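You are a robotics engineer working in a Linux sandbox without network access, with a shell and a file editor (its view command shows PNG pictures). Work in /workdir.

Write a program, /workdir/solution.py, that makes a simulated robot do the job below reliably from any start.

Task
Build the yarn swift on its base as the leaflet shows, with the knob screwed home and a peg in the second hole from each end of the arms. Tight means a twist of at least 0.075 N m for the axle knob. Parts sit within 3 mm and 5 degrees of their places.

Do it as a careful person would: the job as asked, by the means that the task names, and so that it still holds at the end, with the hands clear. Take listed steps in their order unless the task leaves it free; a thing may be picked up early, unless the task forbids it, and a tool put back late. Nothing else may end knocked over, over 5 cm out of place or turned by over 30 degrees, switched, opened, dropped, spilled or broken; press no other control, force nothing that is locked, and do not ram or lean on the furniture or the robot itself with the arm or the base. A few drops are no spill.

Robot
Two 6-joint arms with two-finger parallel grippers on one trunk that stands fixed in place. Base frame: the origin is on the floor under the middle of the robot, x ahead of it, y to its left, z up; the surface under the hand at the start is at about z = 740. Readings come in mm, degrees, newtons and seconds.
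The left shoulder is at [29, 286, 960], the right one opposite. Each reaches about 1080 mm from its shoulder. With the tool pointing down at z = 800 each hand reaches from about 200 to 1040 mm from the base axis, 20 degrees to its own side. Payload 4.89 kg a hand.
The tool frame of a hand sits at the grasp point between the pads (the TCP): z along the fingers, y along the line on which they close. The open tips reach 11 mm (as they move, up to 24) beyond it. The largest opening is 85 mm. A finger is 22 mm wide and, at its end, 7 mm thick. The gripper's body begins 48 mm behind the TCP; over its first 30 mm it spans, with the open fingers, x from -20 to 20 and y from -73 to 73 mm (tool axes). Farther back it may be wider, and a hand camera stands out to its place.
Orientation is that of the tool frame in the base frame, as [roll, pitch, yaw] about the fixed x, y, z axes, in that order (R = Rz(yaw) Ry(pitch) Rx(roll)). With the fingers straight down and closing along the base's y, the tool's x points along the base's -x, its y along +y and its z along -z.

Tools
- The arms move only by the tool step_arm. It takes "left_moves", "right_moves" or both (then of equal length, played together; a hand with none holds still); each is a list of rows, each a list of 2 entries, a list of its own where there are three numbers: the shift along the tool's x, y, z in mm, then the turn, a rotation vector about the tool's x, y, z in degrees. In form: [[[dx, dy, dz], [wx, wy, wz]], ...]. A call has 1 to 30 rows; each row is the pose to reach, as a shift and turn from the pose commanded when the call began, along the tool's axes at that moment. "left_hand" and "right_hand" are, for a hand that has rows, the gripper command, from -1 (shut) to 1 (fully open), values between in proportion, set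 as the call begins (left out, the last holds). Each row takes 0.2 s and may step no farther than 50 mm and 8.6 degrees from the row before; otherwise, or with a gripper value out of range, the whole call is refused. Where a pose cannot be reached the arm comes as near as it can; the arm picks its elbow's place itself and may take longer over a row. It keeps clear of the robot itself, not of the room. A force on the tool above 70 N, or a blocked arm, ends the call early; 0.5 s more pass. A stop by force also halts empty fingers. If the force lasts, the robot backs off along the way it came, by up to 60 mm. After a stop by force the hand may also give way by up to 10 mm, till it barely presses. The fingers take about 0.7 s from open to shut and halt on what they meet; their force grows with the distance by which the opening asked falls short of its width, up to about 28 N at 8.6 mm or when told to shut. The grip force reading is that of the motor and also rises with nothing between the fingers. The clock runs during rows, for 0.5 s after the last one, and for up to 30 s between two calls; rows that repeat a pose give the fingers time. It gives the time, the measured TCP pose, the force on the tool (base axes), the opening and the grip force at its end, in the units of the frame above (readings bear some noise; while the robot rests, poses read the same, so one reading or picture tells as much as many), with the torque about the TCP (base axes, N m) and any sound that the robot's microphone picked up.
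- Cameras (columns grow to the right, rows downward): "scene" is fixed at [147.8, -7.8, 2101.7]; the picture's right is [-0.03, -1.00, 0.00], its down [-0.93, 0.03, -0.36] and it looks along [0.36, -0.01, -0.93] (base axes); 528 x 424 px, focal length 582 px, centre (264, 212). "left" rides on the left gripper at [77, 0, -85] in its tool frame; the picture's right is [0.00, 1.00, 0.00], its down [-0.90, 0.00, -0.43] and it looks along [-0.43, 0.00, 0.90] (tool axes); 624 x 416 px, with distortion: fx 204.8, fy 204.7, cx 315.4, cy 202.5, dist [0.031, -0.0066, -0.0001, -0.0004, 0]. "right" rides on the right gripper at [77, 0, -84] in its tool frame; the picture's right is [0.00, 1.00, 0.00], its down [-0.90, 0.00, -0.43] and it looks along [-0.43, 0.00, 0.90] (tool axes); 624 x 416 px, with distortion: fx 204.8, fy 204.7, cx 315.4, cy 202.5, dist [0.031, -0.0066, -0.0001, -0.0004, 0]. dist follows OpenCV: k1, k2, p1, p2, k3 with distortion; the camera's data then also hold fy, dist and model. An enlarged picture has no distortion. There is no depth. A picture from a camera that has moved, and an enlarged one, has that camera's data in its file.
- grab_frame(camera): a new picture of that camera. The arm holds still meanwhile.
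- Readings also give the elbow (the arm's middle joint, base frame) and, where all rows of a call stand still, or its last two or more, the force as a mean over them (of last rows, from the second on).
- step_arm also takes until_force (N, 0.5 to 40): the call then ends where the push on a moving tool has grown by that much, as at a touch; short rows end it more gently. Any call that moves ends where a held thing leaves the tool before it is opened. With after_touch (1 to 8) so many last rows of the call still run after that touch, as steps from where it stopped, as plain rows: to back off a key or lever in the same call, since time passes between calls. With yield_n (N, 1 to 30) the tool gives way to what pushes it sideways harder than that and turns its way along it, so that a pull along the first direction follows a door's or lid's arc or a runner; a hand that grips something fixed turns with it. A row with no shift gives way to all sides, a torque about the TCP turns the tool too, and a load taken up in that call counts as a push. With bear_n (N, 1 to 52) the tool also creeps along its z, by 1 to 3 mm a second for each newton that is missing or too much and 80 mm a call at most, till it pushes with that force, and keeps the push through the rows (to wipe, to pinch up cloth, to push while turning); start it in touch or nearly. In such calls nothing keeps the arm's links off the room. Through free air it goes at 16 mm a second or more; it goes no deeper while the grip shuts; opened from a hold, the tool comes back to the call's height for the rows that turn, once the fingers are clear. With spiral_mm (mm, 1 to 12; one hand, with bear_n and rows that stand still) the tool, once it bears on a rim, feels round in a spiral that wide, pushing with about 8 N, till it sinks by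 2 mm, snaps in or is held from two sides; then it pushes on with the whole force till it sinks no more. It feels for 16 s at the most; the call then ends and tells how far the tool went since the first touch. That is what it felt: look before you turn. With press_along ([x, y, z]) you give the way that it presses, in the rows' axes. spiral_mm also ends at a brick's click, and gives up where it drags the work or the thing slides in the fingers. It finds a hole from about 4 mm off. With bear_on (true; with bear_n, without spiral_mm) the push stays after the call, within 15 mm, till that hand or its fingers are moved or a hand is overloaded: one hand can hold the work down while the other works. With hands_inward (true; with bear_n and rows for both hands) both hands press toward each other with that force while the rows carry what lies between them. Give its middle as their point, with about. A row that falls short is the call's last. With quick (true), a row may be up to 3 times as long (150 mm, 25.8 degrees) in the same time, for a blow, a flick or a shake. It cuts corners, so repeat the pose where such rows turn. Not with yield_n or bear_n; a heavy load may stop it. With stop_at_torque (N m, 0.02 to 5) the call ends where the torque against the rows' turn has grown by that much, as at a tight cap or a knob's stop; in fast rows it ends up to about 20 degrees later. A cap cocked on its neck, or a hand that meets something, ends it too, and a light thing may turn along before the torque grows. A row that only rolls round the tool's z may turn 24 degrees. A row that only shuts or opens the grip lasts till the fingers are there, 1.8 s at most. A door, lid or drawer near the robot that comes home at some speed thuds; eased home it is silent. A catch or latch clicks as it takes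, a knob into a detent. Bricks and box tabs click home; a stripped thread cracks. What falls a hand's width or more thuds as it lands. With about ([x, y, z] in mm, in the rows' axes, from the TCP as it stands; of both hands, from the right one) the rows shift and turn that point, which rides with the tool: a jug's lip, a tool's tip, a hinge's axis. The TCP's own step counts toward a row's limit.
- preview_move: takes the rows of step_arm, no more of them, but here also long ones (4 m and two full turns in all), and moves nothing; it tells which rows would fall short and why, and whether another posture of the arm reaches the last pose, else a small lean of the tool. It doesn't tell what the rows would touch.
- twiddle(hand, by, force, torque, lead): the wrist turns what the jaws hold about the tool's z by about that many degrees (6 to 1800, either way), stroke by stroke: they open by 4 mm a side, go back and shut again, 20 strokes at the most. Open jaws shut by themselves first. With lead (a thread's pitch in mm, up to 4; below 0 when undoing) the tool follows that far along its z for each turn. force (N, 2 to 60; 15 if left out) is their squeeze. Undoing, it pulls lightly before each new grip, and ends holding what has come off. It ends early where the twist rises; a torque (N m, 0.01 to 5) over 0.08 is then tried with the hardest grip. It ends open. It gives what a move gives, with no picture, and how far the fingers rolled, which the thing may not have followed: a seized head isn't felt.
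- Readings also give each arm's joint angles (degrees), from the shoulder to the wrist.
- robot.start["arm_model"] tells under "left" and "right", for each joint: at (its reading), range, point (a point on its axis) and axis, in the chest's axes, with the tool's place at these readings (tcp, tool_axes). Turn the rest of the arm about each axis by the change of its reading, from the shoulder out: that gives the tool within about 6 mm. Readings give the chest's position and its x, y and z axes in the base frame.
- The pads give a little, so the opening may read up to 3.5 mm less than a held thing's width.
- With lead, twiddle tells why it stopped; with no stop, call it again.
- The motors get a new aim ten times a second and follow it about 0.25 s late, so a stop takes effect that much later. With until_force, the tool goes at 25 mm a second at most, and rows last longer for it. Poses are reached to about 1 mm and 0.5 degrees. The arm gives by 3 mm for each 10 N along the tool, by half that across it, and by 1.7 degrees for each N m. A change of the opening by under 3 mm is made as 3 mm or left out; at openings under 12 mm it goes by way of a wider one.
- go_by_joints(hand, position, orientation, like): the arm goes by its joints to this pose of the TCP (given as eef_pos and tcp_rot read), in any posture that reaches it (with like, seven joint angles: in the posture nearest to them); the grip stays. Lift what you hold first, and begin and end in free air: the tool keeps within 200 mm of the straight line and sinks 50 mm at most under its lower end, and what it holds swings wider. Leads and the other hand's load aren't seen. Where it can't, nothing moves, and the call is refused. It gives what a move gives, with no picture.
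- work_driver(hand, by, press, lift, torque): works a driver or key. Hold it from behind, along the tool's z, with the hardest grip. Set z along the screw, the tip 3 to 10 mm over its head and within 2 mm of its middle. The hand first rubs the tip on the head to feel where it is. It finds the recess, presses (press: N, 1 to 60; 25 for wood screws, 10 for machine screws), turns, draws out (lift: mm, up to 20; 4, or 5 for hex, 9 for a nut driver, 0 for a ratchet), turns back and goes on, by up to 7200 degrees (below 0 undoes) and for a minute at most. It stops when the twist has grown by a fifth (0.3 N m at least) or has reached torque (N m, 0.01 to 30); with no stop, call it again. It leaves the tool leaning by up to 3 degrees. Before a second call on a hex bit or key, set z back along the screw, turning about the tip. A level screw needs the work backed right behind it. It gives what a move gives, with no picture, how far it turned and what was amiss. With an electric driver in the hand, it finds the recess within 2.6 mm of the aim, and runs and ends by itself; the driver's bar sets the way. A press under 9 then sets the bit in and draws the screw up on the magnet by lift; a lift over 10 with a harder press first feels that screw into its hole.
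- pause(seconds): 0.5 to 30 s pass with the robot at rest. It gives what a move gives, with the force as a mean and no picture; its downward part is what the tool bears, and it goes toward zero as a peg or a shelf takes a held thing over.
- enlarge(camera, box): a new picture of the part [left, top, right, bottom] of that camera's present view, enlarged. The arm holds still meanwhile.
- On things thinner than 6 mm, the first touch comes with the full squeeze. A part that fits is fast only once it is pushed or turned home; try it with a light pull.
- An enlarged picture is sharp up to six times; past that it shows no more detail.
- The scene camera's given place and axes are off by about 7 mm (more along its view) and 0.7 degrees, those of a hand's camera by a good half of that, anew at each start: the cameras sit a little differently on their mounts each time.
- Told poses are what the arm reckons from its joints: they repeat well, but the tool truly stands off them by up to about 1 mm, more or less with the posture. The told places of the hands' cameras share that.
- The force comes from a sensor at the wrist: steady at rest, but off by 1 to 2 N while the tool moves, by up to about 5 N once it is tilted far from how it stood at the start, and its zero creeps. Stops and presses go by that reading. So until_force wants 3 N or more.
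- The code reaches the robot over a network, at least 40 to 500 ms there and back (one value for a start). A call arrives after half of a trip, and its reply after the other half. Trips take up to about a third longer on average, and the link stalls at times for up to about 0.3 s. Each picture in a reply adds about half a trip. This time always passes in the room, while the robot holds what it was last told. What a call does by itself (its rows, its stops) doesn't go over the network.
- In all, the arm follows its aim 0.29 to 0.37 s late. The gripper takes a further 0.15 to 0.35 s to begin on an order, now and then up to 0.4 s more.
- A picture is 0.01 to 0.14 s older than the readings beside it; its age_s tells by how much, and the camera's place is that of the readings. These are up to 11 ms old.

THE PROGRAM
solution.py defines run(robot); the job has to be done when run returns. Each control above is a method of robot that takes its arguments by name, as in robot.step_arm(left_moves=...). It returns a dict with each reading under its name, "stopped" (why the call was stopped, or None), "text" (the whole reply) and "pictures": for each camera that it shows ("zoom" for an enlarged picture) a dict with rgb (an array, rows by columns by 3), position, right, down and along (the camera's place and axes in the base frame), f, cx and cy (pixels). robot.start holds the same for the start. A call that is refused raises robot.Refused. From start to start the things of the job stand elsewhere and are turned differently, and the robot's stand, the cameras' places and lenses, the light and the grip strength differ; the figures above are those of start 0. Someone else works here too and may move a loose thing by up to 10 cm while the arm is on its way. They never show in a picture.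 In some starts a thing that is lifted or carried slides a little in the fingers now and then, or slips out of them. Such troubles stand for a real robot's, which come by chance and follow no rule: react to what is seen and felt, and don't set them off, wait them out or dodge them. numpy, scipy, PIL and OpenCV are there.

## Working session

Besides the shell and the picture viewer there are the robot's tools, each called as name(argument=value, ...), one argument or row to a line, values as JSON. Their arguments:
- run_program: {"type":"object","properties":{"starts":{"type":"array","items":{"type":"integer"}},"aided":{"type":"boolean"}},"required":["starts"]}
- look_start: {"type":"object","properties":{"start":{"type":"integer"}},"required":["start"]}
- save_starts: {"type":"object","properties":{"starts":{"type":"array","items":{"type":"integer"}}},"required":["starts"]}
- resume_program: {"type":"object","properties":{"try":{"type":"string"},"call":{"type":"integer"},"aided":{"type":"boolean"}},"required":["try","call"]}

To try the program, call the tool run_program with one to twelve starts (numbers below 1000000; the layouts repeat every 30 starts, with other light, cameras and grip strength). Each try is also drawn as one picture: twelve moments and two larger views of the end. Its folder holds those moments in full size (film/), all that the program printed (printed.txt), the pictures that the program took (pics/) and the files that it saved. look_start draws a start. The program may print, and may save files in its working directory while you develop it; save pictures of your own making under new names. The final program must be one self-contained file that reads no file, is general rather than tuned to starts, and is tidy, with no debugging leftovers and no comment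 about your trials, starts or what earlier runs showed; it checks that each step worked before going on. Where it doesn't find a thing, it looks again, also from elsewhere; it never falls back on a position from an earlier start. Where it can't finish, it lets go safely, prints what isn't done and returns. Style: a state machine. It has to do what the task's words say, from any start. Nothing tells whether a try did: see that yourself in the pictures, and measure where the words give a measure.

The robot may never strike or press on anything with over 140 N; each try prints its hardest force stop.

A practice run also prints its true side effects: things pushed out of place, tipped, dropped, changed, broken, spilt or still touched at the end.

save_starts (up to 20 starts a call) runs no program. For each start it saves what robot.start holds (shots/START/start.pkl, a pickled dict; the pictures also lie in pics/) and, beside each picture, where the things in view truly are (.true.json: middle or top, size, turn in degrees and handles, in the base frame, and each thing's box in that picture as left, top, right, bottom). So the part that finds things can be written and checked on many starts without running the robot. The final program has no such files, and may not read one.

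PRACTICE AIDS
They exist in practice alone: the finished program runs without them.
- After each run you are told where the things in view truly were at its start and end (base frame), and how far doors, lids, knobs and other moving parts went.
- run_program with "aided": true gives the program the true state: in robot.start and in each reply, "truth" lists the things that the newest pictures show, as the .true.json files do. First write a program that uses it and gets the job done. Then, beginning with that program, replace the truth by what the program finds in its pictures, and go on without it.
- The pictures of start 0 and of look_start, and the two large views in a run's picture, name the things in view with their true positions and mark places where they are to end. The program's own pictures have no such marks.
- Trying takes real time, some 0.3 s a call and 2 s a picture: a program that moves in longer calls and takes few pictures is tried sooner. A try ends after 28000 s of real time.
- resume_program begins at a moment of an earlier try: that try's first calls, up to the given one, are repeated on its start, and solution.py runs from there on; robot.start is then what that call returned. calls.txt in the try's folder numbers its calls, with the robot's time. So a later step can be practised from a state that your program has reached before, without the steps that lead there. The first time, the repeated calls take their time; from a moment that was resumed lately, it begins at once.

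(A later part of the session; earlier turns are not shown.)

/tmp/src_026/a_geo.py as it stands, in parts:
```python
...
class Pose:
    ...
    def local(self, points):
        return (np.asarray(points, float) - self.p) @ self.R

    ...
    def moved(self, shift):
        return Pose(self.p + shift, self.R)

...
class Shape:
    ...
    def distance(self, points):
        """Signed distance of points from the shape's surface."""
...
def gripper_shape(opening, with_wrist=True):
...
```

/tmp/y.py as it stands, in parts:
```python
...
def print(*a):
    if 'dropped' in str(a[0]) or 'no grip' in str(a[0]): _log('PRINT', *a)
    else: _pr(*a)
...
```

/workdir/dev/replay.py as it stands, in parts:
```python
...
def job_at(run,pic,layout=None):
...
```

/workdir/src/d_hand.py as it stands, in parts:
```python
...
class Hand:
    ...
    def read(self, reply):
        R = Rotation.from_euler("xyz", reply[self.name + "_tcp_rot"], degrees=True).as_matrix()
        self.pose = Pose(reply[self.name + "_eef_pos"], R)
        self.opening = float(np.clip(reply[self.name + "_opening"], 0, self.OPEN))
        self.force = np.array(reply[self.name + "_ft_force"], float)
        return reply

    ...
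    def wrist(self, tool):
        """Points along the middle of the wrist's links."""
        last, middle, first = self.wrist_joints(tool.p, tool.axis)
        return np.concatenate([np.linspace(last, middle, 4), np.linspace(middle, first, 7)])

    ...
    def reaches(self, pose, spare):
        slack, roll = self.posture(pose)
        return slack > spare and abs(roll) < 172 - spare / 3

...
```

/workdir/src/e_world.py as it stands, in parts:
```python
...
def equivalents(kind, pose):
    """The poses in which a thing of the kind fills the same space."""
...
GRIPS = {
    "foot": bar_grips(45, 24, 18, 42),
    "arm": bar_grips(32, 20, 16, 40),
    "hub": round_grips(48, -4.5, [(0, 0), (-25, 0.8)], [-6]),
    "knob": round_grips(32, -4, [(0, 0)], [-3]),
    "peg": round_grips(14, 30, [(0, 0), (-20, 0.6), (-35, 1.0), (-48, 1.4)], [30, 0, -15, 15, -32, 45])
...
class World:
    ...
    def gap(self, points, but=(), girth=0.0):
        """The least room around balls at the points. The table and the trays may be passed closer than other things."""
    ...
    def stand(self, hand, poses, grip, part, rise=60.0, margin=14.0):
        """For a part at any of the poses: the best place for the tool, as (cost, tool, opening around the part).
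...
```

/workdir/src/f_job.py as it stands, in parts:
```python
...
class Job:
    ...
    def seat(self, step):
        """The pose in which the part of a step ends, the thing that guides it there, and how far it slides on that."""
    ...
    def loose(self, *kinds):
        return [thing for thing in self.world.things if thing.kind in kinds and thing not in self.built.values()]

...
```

```bash
cd /workdir && cat > /tmp/t.py <<'E'
for f in ('vis','scene','replay'): exec(open('dev/%s.py'%f).read())
def gaps(J,step,kind,part):
    W=J.world; seat,guide,slide=J.seat(step); print(' seat',ps(seat),'guide',ps(guide.pose))
    for h in J.hands:
        for gi,g in enumerate(GRIPS[kind][:4]):
            r=W.stand(h,equivalents(kind,seat),g,part,slide+22)
            out=[]
            for pose in equivalents(kind,seat)[::3]:
                tool=pose@g.tool
                if h.reaches(tool,14) and h.reaches(tool.moved((slide+22)*Z),14):
                    op=round(g.width+18); sets=[tool(gripper_shape(op).skin),tool(gripper_shape(round(g.width)).skin),tool.moved(-40*tool.axis)(gripper_shape(op).skin),tool.moved(-45*tool.axis+30*Z)(gripper_shape(op).skin)]
                    out.append(round(min(guide.shape.distance(guide.pose.local(s)).min() for s in sets),1))
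                    out[-1]=(out[-1],round(W.gap(np.concatenate(sets),[part,guide]),1),round(W.gap(h.wrist(tool),[part],70)))
            print('  ',h.name,gi,round(r[0],2),[tuple(map(float,o)) for o in out])
J=job_at('027_start123',125); print([(k,ps(v.pose)) for k,v in J.built.items() if k>1])
J.built={k:v for k,v in J.built.items()}
for s in (9,10,11,12): gaps(J,s,'rest',J.loose('rest')[0])
E
python /tmp/t.py
```

```text
[(2, '[651.23 -48.95 809.53] yaw 133.93 ax [-0.08  0.24]'), (3, '[650.58 -47.94 810.58] yaw -136.12 ax [0.41 0.04]'), (4, '[650.5  -49.16 830.1 ] yaw 90.02 ax [-0.01  0.01]'), (5, '[ 740.74 -142.93  858.68] yaw -1.09 ax [0.06 0.02]'), (6, '[562.4   46.21 858.67] yaw -0.73 ax [0.01 0.06]'), (7, '[745.02  40.15 858.98] yaw 7.07 ax [0.02 0.08]'), (8, '[ 557.2  -137.41  858.41] yaw 2.62 ax [0.05 0.03]')]
 seat [ 740.71 -142.94  825.5 ] yaw -1.09 ax [0.06 0.02] guide [ 740.74 -142.93  858.68] yaw -1.09 ax [0.06 0.02]
   left 0 inf [(-1.0, 1.4, 115.0), (-1.0, 1.5, 849.0), (-1.0, 1.4, 855.0)]
   left 1 inf [(-1.0, 1.4, 855.0), (-1.0, 1.4, 115.0), (-1.0, 1.5, 849.0), (-1.0, 1.5, 27.0)]
   left 2 3.08 [(4.5, 1.5, 77.0), (4.5, 1.7, 9.0), (4.5, 1.5, 6.0)]
   left 3 2.62 [(4.5, 1.5, 6.0), (4.5, 1.5, 77.0), (4.5, 1.7, 9.0), (4.5, 1.7, -26.0)]
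   right 0 inf [(-1.0, 1.4, 115.0), (-1.0, 1.5, 986.0), (-1.0, 1.5, 846.0), (-1.0, 1.3, 867.0), (-1.0, 1.4, 160.0), (-1.0, 2.3, 89.0)]
   right 1 inf [(-1.0, 1.4, 37.0), (-1.0, 1.3, 867.0), (-1.0, 1.4, 160.0), (-1.0, 2.3, 89.0), (-1.0, 1.4, 115.0), (-1.0, 1.5, 986.0), (-1.0, 1.5, 846.0)]
   right 2 2.31 [(4.5, 1.7, 864.0), (4.5, 1.7, -4.0), (4.5, 1.5, 704.0), (4.5, 1.6, 139.0), (4.5, 2.5, 42.0)]
   right 3 2.95 [(4.5, 1.5, 21.0), (4.5, 1.5, 704.0), (4.5, 1.6, 139.0), (4.5, 2.5, 42.0), (4.5, 1.7, 864.0), (4.5, 1.7, -4.0)]
 seat [562.39  46.18 825.5 ] yaw -0.73 ax [0.01 0.06] guide [562.4   46.21 858.67] yaw -0.73 ax [0.01 0.06]
   left 0 inf [(-1.0, 2.5, 986.0), (-1.0, 2.5, 828.0), (-1.0, 2.4, 898.0), (-1.0, 2.4, 987.0), (-1.0, 2.9, 987.0), (-1.0, 2.4, 986.0), (-1.0, 2.4, 986.0)]
   left 1 inf [(-1.0, 2.4, 987.0), (-1.0, 2.9, 987.0), (-1.0, 2.4, 986.0), (-1.0, 2.5, 986.0), (-1.0, 2.5, 828.0), (-1.0, 2.5, 791.0), (-1.0, 2.4, 898.0)]
   left 2 2.22 [(4.5, 2.6, 864.0), (4.5, 2.7, 651.0), (4.5, 2.6, 753.0), (4.5, 2.6, 865.0), (4.5, 3.0, 865.0), (4.5, 2.6, 864.0), (4.5, 2.6, 864.0)]
   left 3 2.23 [(4.5, 2.6, 865.0), (4.5, 1.1, 865.0), (4.5, 2.6, 864.0), (4.5, 2.6, 864.0), (4.5, 2.7, 651.0), (4.5, 2.6, 602.0), (4.5, 2.6, 753.0)]
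   right 0 inf [(-1.0, 2.5, 986.0), (-1.0, 2.5, 986.0), (-1.0, 2.5, 856.0), (-1.0, 2.4, 859.0), (-1.0, 2.9, 987.0), (-1.0, 2.4, 986.0), (-1.0, 2.4, 986.0)]
   right 1 inf [(-1.0, 2.4, 859.0), (-1.0, 2.9, 987.0), (-1.0, 2.4, 986.0), (-1.0, 2.5, 986.0), (-1.0, 2.5, 986.0), (-1.0, 2.5, 856.0), (-1.0, 2.4, 73.0)]
   right 2 2.34 [(4.5, 2.6, 864.0), (4.5, 2.7, 864.0), (4.5, 2.6, 688.0), (4.5, 2.6, 49.0), (4.5, 3.0, 865.0), (4.5, 2.6, 864.0)]
   right 3 2.31 [(4.5, 2.6, 49.0), (4.5, 1.1, 865.0), (4.5, 2.6, 864.0), (4.5, 2.6, 864.0), (4.5, 2.7, 864.0), (4.5, 2.6, 688.0), (4.5, 2.6, 598.0)]
 seat [745.01  40.11 825.5 ] yaw 7.07 ax [0.02 0.08] guide [745.02  40.15 858.98] yaw 7.07 ax [0.02 0.08]
   left 0 inf [(-1.0, 0.0, 159.0), (-1.0, 0.0, 832.0), (-1.0, 1.5, 879.0), (-1.0, 0.3, 987.0), (-1.0, 0.2, 73.0)]
   left 1 inf [(-1.0, 0.3, 987.0), (-1.0, 0.2, 73.0), (-1.0, 0.0, 159.0), (-1.0, 0.0, 832.0), (-1.0, 0.1, 34.0), (-1.0, 1.5, 879.0)]
   left 2 inf [(4.5, 0.2, 863.0), (4.5, 0.2, 653.0), (4.5, 1.4, 5.0), (4.5, 0.5, 865.0)]
   left 3 inf [(4.5, -0.4, 865.0), (4.5, 0.2, 863.0), (4.5, 0.2, 653.0), (4.5, -2.2, 14.0), (4.5, 1.2, 5.0)]
   right 0 inf [(-1.0, 0.0, 985.0), (-1.0, 0.1, 828.0), (-1.0, 0.3, 883.0), (-1.0, -0.0, 108.0)]
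   right 1 inf [(-1.0, 0.3, 883.0), (-1.0, -0.0, 108.0), (-1.0, 0.0, 985.0), (-1.0, 0.1, 828.0), (-1.0, 1.5, 26.0)]
   right 2 inf [(4.5, 0.2, 864.0), (4.5, 0.3, 7.0), (4.5, 0.5, 26.0), (4.5, 0.1, 74.0)]
   right 3 inf [(4.5, -0.4, 26.0), (4.5, 0.1, 74.0), (4.5, 0.2, 864.0), (4.5, -2.2, 7.0), (4.5, 1.2, -25.0)]
 seat [ 557.17 -137.43  825.5 ] yaw 2.62 ax [0.05 0.03] guide [ 557.2  -137.41  858.41] yaw 2.62 ax [0.05 0.03]
   left 0 inf [(-1.0, 2.4, 986.0), (-1.0, 1.5, 931.0), (-1.0, 1.5, 69.0), (-1.0, 1.6, 806.0), (-1.0, 2.1, 941.0), (-1.0, 1.8, 987.0), (-1.0, 1.5, 986.0)]
   left 1 inf [(-1.0, 2.1, 941.0), (-1.0, 1.8, 987.0), (-1.0, 1.5, 986.0), (-1.0, 2.4, 986.0), (-1.0, 1.5, 931.0), (-1.0, 1.5, 69.0), (-1.0, 1.6, 806.0)]
   left 2 2.33 [(4.5, 2.6, 864.0), (4.5, 1.7, 39.0), (4.5, 1.6, 76.0), (4.5, 1.8, 620.0), (4.5, 2.3, 816.0), (4.5, 2.0, 865.0)]
   left 3 2.48 [(4.5, 2.3, 816.0), (4.5, 2.0, 865.0), (4.5, 0.9, 864.0), (4.5, 1.7, 39.0), (4.5, 1.6, 76.0), (4.5, 1.8, 620.0)]
   right 0 inf [(-1.0, 2.4, 986.0), (-1.0, 1.5, 986.0), (-1.0, 1.5, 979.0), (-1.0, 1.6, 822.0), (-1.0, 2.1, 796.0), (-1.0, 1.8, 920.0), (-1.0, 1.4, 986.0), (-1.0, 1.5, 986.0)]
   right 1 inf [(-1.0, 2.1, 796.0), (-1.0, 1.8, 920.0), (-1.0, 1.4, 986.0), (-1.0, 1.5, 986.0), (-1.0, 1.5, 986.0), (-1.0, 1.5, 979.0), (-1.0, 1.6, 822.0)]
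   right 2 2.17 [(4.5, 2.6, 864.0), (4.5, 1.7, 864.0), (4.5, 1.6, 864.0), (4.5, 1.8, 642.0), (4.5, 2.3, 608.0), (4.5, 2.0, 793.0), (4.5, 1.6, 864.0), (4.5, 1.7, 864.0)]
   right 3 2.14 [(4.5, 2.3, 608.0), (4.5, 2.0, 793.0), (4.5, 1.6, 864.0), (4.5, 1.7, 864.0), (4.5, 1.7, 864.0), (4.5, 1.6, 864.0), (4.5, 1.8, 642.0)]
```

```bash
cd /workdir && wc src/*.py && cat src/a_geo.py src/b_fit.py
```

```text
  310  1775 12448 src/a_geo.py
  144   908  7771 src/b_fit.py
  145  1046  8059 src/c_find.py
  184  1081  9069 src/d_hand.py
  297  2279 16946 src/e_world.py
  733  4335 37884 src/f_job.py
 1813 11424 92177 total
"""Builds the yarn swift: cross foot, hub, two arms, knob, four pegs, four yarn rests.

The hand cameras find each part by its colour and outline and measure it by fitting its edges.
A state machine then fetches the part, measures it in the fingers, sets it in place by touch
and looks whether it sits right. Lengths are in mm and angles in degrees.
"""
import collections
import contextlib
import functools
import itertools

import cv2
import numpy as np
from scipy.spatial.transform import Rotation

X, Y, Z = np.eye(3)
FLAT = np.array([1.0, 1.0, 0.0])


# ---------------------------------------------------------------- geometry

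def norm(v):
    return float(np.linalg.norm(v))


def unit(v):
    return v / max(norm(v), 1e-9)


def turn(axis, angle):
    return cv2.Rodrigues(np.radians(angle) * np.asarray(axis, float))[0]


def turn_of(R):
    """The rotation vector of R."""
    return Rotation.from_matrix(R).as_rotvec(degrees=True)


def heading(angle):
    return np.array([np.cos(np.radians(angle)), np.sin(np.radians(angle)), 0.0])


def bearing(v):
    return float(np.degrees(np.arctan2(v[1], v[0])))


def wrap(angle, period=360.0):
    return (angle + period / 2) % period - period / 2


def angle_between(a, b):
    return float(np.degrees(np.arccos(np.clip(unit(a) @ unit(b), -1, 1))))


def swing(a, b):
    """The least rotation that takes direction a to direction b."""
    axis = np.cross(a, b)
    if norm(axis) < 1e-6:
        axis = np.cross(a, X if abs(unit(a)[0]) < 0.9 else Y)
    return turn(unit(axis), angle_between(a, b))


def tool_down(yaw, tilt=0.0):
    """Fingers down with the camera behind them as seen along yaw; tilt lifts the camera over them."""
    return turn(Z, yaw) @ np.diag([-1.0, 1.0, -1.0]) @ turn(Y, tilt)


class Pose:
    def __init__(self, p=(0, 0, 0), R=None):
        self.p = np.array(p, float)
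        self.R = np.eye(3) if R is None else np.array(R, float)

    def __matmul__(self, other):
        return Pose(self.p + self.R @ other.p, self.R @ other.R)

    def __call__(self, points):
        return np.asarray(points, float) @ self.R.T + self.p

    def local(self, points):
        return (np.asarray(points, float) - self.p) @ self.R

    def inv(self):
        return Pose(-self.R.T @ self.p, self.R.T)

    def moved(self, shift):
        return Pose(self.p + shift, self.R)

    @property
    def axis(self):
        return self.R[:, 2]

    @property
    def yaw(self):
        return bearing(self.R[:, 0])


class Shape:
    """A rigid thing as boxes and cylinders about its z axis, with sample points on its edges."""

    def __init__(self):
        self.boxes, self.cylinders, self.limbs = [], [], []
        self.edges = np.zeros((0, 4, 3))
        self.skin = np.zeros((0, 3))

    def add_edges(self, points, tangents, face_a, face_b):
        block = np.stack(np.broadcast_arrays(points, tangents, face_a, face_b), axis=1)
        self.edges = np.concatenate([self.edges, block])

    def line(self, a, b, face_a, face_b, pitch=5.0):
        a, b = np.array(a, float), np.array(b, float)
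        n = max(2, int(round(norm(b - a) / pitch)))
        along = (np.arange(n)[:, None] + 0.5) / n
        self.add_edges(a + along * (b - a), unit(b - a), unit(np.array(face_a, float)), unit(np.array(face_b, float)))

    def circle(self, radius, z, face_a, face_b, x=0.0, pitch=2.2):
        """Faces are given as (outward, upward) parts of their normals."""
        n = max(12, int(2 * np.pi * radius / pitch))
        a = np.arange(n) * 2 * np.pi / n
        out = np.stack([np.cos(a), np.sin(a), 0 * a], axis=1)
        faces = [(r * out + up * Z) / np.hypot(r, up) for r, up in (face_a, face_b)]
        self.add_edges(radius * out + [x, 0, z], np.cross(Z, out), *faces)

    def hole(self, radius, chamfer, z, up, x=0.0):
        self.circle(radius + chamfer, z, (0, up), (0, up), x, pitch=1.8)
        self.circle(radius, z - up * chamfer, (-1, up), (-1, up), x, pitch=1.8)

    def box(self, low, high):
        low, high = np.array(low, float), np.array(high, float)
        self.boxes.append((low, high))
        counts = np.ceil((high - low) / 5).astype(int) + 1
        grid = np.stack(np.meshgrid(*map(np.linspace, low, high, counts)), axis=-1).reshape(-1, 3)
        outer = (np.isclose(grid, low) | np.isclose(grid, high)).any(axis=1)
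        self.skin = np.concatenate([self.skin, grid[outer]])
        return self

    def cylinder(self, radius, z0, z1):
        self.cylinders.append((radius, z0, z1))
        self.limbs.append((radius, z0, z1))
        a = np.linspace(0, 2 * np.pi, max(8, int(radius * 1.5)), endpoint=False)
        for z in np.linspace(z0, z1, int(np.ceil((z1 - z0) / 5)) + 1):
            ring = np.stack([radius * np.cos(a), radius * np.sin(a), z + 0 * a], axis=1)
            self.skin = np.concatenate([self.skin, ring])
        return self

    def outline(self, eye):
        """Points and tangents of the edges that face the eye, all in the shape's own frame."""
        points, tangents, face_a, face_b = self.edges.transpose(1, 0, 2)
        sight = eye - points
        sight /= np.linalg.norm(sight, axis=1, keepdims=True)
        facing = np.maximum((sight * face_a).sum(axis=1), (sight * face_b).sum(axis=1)) > 0.08
        points, tangents = [points[facing]], [tangents[facing]]
        away = np.hypot(eye[0], eye[1])
        for radius, z0, z1 in self.limbs:
            if away > 1.5 * radius:
                z = np.arange(z0 + 1.2, z1 - 1, 2.4)
                for side in (-1, 1):
                    out = heading(bearing(eye) + side * np.degrees(np.arccos(radius / away)))
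                    points.append(radius * out + z[:, None] * Z)
                    tangents.append(np.tile(Z, (len(z), 1)))
        return np.concatenate(points), np.concatenate(tangents)

    def hides(self, eye, points, margin):
        """Which points lie behind the shape, grown by margin, as seen from the eye."""
        ray = points - eye
        ray[np.abs(ray) < 1e-9] = 1e-9
        hidden = np.zeros(len(points), bool)
        for low, high in self.boxes:
            a, b = (low - margin - eye) / ray, (high + margin - eye) / ray
            enter, leave = np.minimum(a, b).max(axis=1), np.maximum(a, b).min(axis=1)
            hidden |= (enter < leave) & (enter < 1) & (leave > 0)
        for radius, z0, z1 in self.cylinders:
            a, b = (z0 - margin - eye[2]) / ray[:, 2], (z1 + margin - eye[2]) / ray[:, 2]
            square = (ray[:, :2] ** 2).sum(axis=1)
            middle = -(ray[:, :2] @ eye[:2]) / square
            half = middle ** 2 - (eye[:2] @ eye[:2] - (radius + margin) ** 2) / square
            root = np.sqrt(np.maximum(half, 0))
            enter, leave = np.maximum(np.minimum(a, b), middle - root), np.minimum(np.maximum(a, b), middle + root)
            hidden |= (half > 0) & (enter < leave) & (enter < 1) & (leave > 0)
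        return hidden

    def distance(self, points):
        """Signed distance of points from the shape's surface."""
        best = np.full(len(points), np.inf)
        offsets = [np.maximum(low - points, points - high) for low, high in self.boxes]
        for radius, z0, z1 in self.cylinders:
            offsets.append(np.stack([np.hypot(points[:, 0], points[:, 1]) - radius,
                                     np.maximum(z0 - points[:, 2], points[:, 2] - z1)], axis=1))
        for d in offsets:
            best = np.minimum(best, np.linalg.norm(np.maximum(d, 0), axis=1) + np.minimum(d.max(axis=1), 0))
        return best


def lap_bar(length, width, height, notch, up, holes=(), bevel=2.0):
    """A bar along x with a half-lap notch that opens to the side `up`; holes are (x, bore, chamfer)."""
    shape = Shape()
    l, w, h, n = length / 2, width / 2, height / 2 * up, notch / 2
    shape.box([-n, -w, min(0, -h)], [n, w, max(0, -h)])
    for s in (-1, 1):
        shape.box([min(s * n, s * l), -w, -abs(h)], [max(s * n, s * l), w, abs(h)])
        shape.line([-l, s * w, -h], [l, s * w, -h], s * Y, -up * Z)
        shape.line([-n, s * w, 0], [n, s * w, 0], s * Y, up * Z, pitch=3)
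        shape.line([s * (n + bevel), -w, h], [s * (n + bevel), w, h], up * Z, up * Z, pitch=3)
        shape.line([s * n, -w, h - up * bevel], [s * n, w, h - up * bevel], up * Z - s * X, -s * X, pitch=3)
        for t in (-1, 1):
            shape.line([t * (n + bevel), s * w, h], [t * l, s * w, h], s * Y, up * Z)
            shape.line([s * l, -w, t * h], [s * l, w, t * h], s * X, t * up * Z, pitch=3)
            shape.line([s * l, t * w, -h], [s * l, t * w, h], s * X, t * Y, pitch=4)
            shape.line([s * n, t * w, 0], [s * n, t * w, h - up * bevel], t * Y, t * Y, pitch=3)
    for x, bore, chamfer in holes:
        shape.hole(bore, chamfer, h if x else 0, up, x)
        shape.hole(bore, chamfer, -h, -up, x)
    return shape


def bored_disc(radius, height, bore, chamfer=1.0):
    shape = Shape().cylinder(radius, -height / 2, height / 2)
    for up in (-1, 1):
        shape.circle(radius - chamfer, up * height / 2, (0, up), (0, up))
        shape.circle(radius, up * (height / 2 - chamfer), (1, up), (1, 0))
        shape.hole(bore, chamfer, up * height / 2, up)
    return shape


def base_shape():
    shape = lap_bar(260, 45, 24, 46, 1).cylinder(4, 0, 77)
    shape.circle(3, 80, (0, 1), (0, 1), pitch=0.8)
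    return shape


def knob_shape():
    shape = Shape().cylinder(16, -4, 6).cylinder(9, -10, -4)
    shape.cylinders.append((14.5, 6, 10))
    shape.circle(14, 10, (0, 1), (1, 1))
    shape.circle(16, 6, (1, 1), (1, 0))
    shape.circle(16, -3.8, (1, 0), (0, -1))
    shape.circle(8.5, -10, (1, -1), (0, -1))
    shape.hole(3.4, 0.8, -10, -1)
    return shape


def peg_shape():
    shape = Shape().cylinder(7, -39, 52).cylinder(4, -55, -39)
    shape.cylinders.append((5.5, 52, 56))
    shape.circle(4.05, 56, (0, 1), (1, 1), pitch=1.0)
    shape.circle(7, -39, (1, 0), (0, -1), pitch=1.2)
    shape.circle(4, -55, (1, 0), (1, -1), pitch=1.0)
    return shape


def tray_shape(length):
    shape = Shape().box([-length / 2, -105, -8], [length / 2, 105, 0])
    for s in (-1, 1):
        l = length / 2
        shape.box([-l, s * 102 - 3, 0], [l, s * 102 + 3, 4]).box([s * (l - 3) - 3, -99, 0], [s * (l - 3) + 3, 99, 4])
        for inset in (0, 6):
            shape.line([inset - l, s * (105 - inset), 4], [l - inset, s * (105 - inset), 4], Z, Z, pitch=10)
            shape.line([s * (l - inset), inset - 105, 4], [s * (l - inset), 105 - inset, 4], Z, Z, pitch=10)
    return shape


def finger_reach(opening):
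    """How far the finger tips stand beyond the TCP."""
    return float(np.sqrt(57.15 ** 2 - (opening / 2 - 5.5) ** 2) - 33)


@functools.cache
def gripper_shape(opening, with_wrist=True):
    half, tip = opening / 2, finger_reach(opening)
    shape = Shape()
    for s in (-1, 1):
        for x, y0, y1, z0, z1 in ((11, half, half + 7, tip - 6, tip), (11, half, half + 13, tip - 38, tip - 6),
                                  (14, half + 2, half + 31, tip - 54, tip - 38), (19.5, 6, half + 14, -76, tip - 43),
                                  (14, 30, max(half + 31, 62), -95, tip - 54)):
            shape.box([-x, min(s * y0, s * y1), z0], [x, max(s * y0, s * y1), z1])
    shape.box([-20, -40, -102], [20, 40, -48])
    if with_wrist:
        shape.box([-55, -18, -119], [-31, 18, -83]).box([30, -25, -120], [98, 25, -82]).cylinder(40, -200, -102)
    return shape


def fittings_tray_shape():
    shape = tray_shape(310).box([95, -90, 0], [135, 90, 20])
    for s in (-1, 1):
        shape.line([115 + 20 * s, -90, 20], [115 + 20 * s, 90, 20], Z, Z)
        shape.line([95, 90 * s, 20], [135, 90 * s, 20], Z, Z)
    return shape


def leaflet_shape():
    """The sheet leans back; only its lower edge and corners are looked for."""
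    shape = Shape().box([0, -210, -6], [300, 210, 0])
    shape.line([0, -210, 0], [0, 210, 0], Z, Z)
    for s in (-1, 1):
        shape.line([0, 210 * s, 0], [30, 210 * s, 0], Z, Z, pitch=2)
    return shape


ARM_HOLES = (70, 100, 130, 160)
SHAPES = {
    "base": base_shape(),
    "foot": lap_bar(260, 45, 24, 46, -1, [(0, 4.2, 0.8)]),
    "hub": bored_disc(24, 35, 4.5),
    "arm": lap_bar(360, 32, 20, 33, 1, [(0, 4.5, 1)] + [(s * x, 4.15, 0.8) for x in ARM_HOLES for s in (-1, 1)]),
    "knob": knob_shape(),
    "peg": peg_shape(),
    "rest": bored_disc(19, 14, 7.5),
    "arm tray": tray_shape(380),
    "fittings tray": fittings_tray_shape(),
    "leaflet": leaflet_shape(),
}


# ---------------------------------------------------------------- pictures and edge fitting

def camera_pose(picture):
    axes = np.column_stack([picture["right"], picture["down"], picture["along"]])
    return Pose(picture["position"], Rotation.from_matrix(axes).as_matrix())


class View:
    """A picture of a hand camera. The mount is that camera's true pose in its told frame, cast its error of hue."""

    def __init__(self, picture, tool, opening, mount, cast):
        rgb = picture["rgb"]
        self.f, self.centre = float(picture["f"]), np.array([picture["cx"], picture["cy"]]) - 0.5
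        if picture.get("dist") is not None:
            lens = np.array([[self.f, 0, self.centre[0]], [0, picture.get("fy", self.f), self.centre[1]], [0, 0, 1]])
            ideal = lens.copy()
            ideal[1, 1] = self.f
            rgb = cv2.undistort(rgb, lens, np.array(picture["dist"], float), None, ideal)
        self.rgb = rgb.astype(np.float32)
        self.tone = cv2.GaussianBlur(np.log(self.rgb + 40), (0, 0), 0.7)
        self.size = np.array(rgb.shape[1::-1])
        self.told, self.mount, self.cast = camera_pose(picture), mount, cast
        self.blockers = [(gripper_shape(round(opening), False), tool, 1.5)]

    @property
    def camera(self):
        return self.told @ self.mount

    def project(self, points):
        q = self.camera.local(points)
        return self.f * q[..., :2] / np.maximum(q[..., 2:], 1e-3) + self.centre

    def ray(self, pixel):
        return self.camera.R @ unit(np.append((np.asarray(pixel) - self.centre) / self.f, 1))

    def shows(self, points, others=(), border=3):
        """Which points lie in the picture, hidden neither by the hand nor by the other things."""
        pixels = self.project(points)
        seen = ((pixels > border) & (pixels < self.size - 1 - border)).all(axis=1)
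        eye = self.camera.p
        points = points + 2.5 * (eye - points) / np.linalg.norm(eye - points, axis=1, keepdims=True)
        for shape, pose, margin in itertools.chain(self.blockers, ((s, p, -0.3) for s, p in others)):
            seen[seen] = ~shape.hides(pose.local(eye), pose.local(points[seen]), margin)
        return seen

    def sample(self, image, pixels):
        pixels = pixels.astype(np.float32)
        return cv2.remap(image, pixels[..., 0], pixels[..., 1], cv2.INTER_LINEAR, borderMode=cv2.BORDER_REPLICATE)


class EdgeSearch:
    """The edges that a picture shows near the outline of a shape in a supposed pose."""

    KEPT = 5

    def __init__(self, view, shape, pose, reach, others):
        self.view = view
        points, tangents = shape.outline(pose.local(view.camera.p))
        seen = view.shows(pose(points), [(shape, pose), *others])
        points, tangents = points[seen], tangents[seen]
        self.scale = view.f / np.maximum(view.camera.local(pose(points))[:, 2], 20)
        pixels = view.project(pose(points))
        along = view.project(pose(points + 0.1 * tangents)) - pixels
        length = np.linalg.norm(along, axis=1)
        plain = length > 0.025 * self.scale
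        self.points, self.pixels, self.scale = points[plain], pixels[plain], self.scale[plain]
        along = along[plain] / length[plain, None]
        self.normals = along[:, ::-1] * [1, -1]
        self.offsets = self.weights = np.zeros((0, self.KEPT))
        if len(self.points):
            self.find_edges(along, reach)

    def find_edges(self, along, reach):
        span = int(np.clip(reach * np.median(self.scale), 4, 70)) + 2
        steps = np.arange(-span, span + 1)
        sideways = np.linspace(-1, 1, 5)[:, None] * np.clip(0.9 * self.scale, 1, 4)
        grid = self.pixels[:, None] + steps[:, None] * self.normals[:, None]
        profile = np.mean([self.view.sample(self.view.tone, grid + (s[:, None] * along)[:, None]) for s in sideways], axis=0)
        slope = np.linalg.norm(profile[:, 2:] - profile[:, :-2], axis=2) / 2
        floor = 2.2 * np.percentile(slope, 30) + 0.003
        left, middle, right = slope[:, :-2], slope[:, 1:-1], slope[:, 2:]
        peaks = np.where((middle > left) & (middle >= right) & (middle > floor), middle, 0)
        best = np.argsort(-peaks, axis=1)[:, :self.KEPT]
        left, middle, right, peaks = (np.take_along_axis(a, best, axis=1) for a in (left, middle, right, peaks))
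        self.offsets = steps[2:-2][best] + np.clip(0.5 * (right - left) / np.maximum(2 * middle - left - right, 1e-9), -1, 1)
        self.weights = np.maximum(peaks - 0.7 * floor, 0) / (peaks + 0.035)

    def misfit(self, pose, width):
        """For each point: how far it is off the edges within width of it (pixels), and their weight."""
        shift = ((self.view.project(pose(self.points)) - self.pixels) * self.normals).sum(axis=1)
        gaps = shift[:, None] - self.offsets
        weights = self.weights * np.exp(-0.5 * (gaps / np.maximum(width * self.scale, 0.6)[:, None]) ** 2)
        total = weights.sum(axis=1)
        return (weights * gaps).sum(axis=1) / (total + 1e-9), total / (total + 0.15)

    def slopes(self, pose, pivot):
        """How the misfit changes with the shape's shift and turn about the pivot, and with the camera's mount."""
        camera, world = self.view.camera, pose(self.points)
        q = camera.local(world)
        g = np.column_stack([self.normals, -(self.normals * q[:, :2]).sum(axis=1) / q[:, 2]]) * self.view.f / q[:, 2:]
        w = g @ camera.R.T
        return np.hstack([w, np.radians(np.cross(world - pose(pivot), w)), -g, np.radians(np.cross(g, q))])


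class Fit:
    """A pose, the share of its outline that lies on edges, and how many outline points were in view."""

    def __init__(self, pose, score, points):
        self.pose, self.score, self.points = pose, score, points


def fit_pose(views, shape, guess, spread, reach=4.0, others=(), frame=None, calibrate=False):
    """Fits a shape to the edges in the views. spread: how far it may be off the guess, in shift and turn
    about the origin and axes of frame. With calibrate, the views' camera mount is fitted as well."""
    frame = frame or Pose(guess.p)
    pivot = guess.local(frame.p)
    prior = np.zeros((12, 12))
    prior[:6, :6] = np.kron(np.eye(2), frame.R.T) / np.array(spread, float)[:, None]
    prior[6:, 6:] = np.diag(1 / np.array([4, 4, 4, 0.5, 0.5, 0.5]))
    pose, mount, free = guess, views[0].mount, 12 if calibrate else 6
    while True:
        searches = [EdgeSearch(view, shape, pose, max(1.6 * reach, 1.5), others) for view in views]
        searches = [search for search in searches if len(search.points)]
        if not searches:
            return Fit(guess, 0.0, 0)
        for width in np.repeat(np.maximum(reach * np.array([0.6, 0.4, 0.25]), 0.2), 3):
            off = np.concatenate([pose(pivot) - frame.p, turn_of(pose.R @ guess.R.T), mount.p, turn_of(mount.R)])
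            normal, pull = prior.T @ prior, prior.T @ prior @ off
            for search in searches:
                gaps, weights = search.misfit(pose, width)
                weights = weights / (np.maximum(width * search.scale, 0.6) * 2.5) ** 2
                slopes = search.slopes(pose, pivot)
                normal, pull = normal + slopes.T @ (slopes * weights[:, None]), pull + slopes.T @ (weights * gaps)
            step = -np.linalg.solve(normal[:free, :free], pull[:free])
            pose = Pose(pose(pivot) + step[:3], turn(step[3:6], 1) @ pose.R) @ Pose(-pivot)
            if calibrate:
                moved = mount @ Pose(step[6:9], turn(step[9:], 1))
                mount.p, mount.R = moved.p, moved.R
        if reach <= 1.0:
            support = np.concatenate([search.misfit(pose, 0.3)[1] for search in searches])
            return Fit(pose, float(support.mean()), len(support))
        reach = max(reach * 0.4, 0.8)
```

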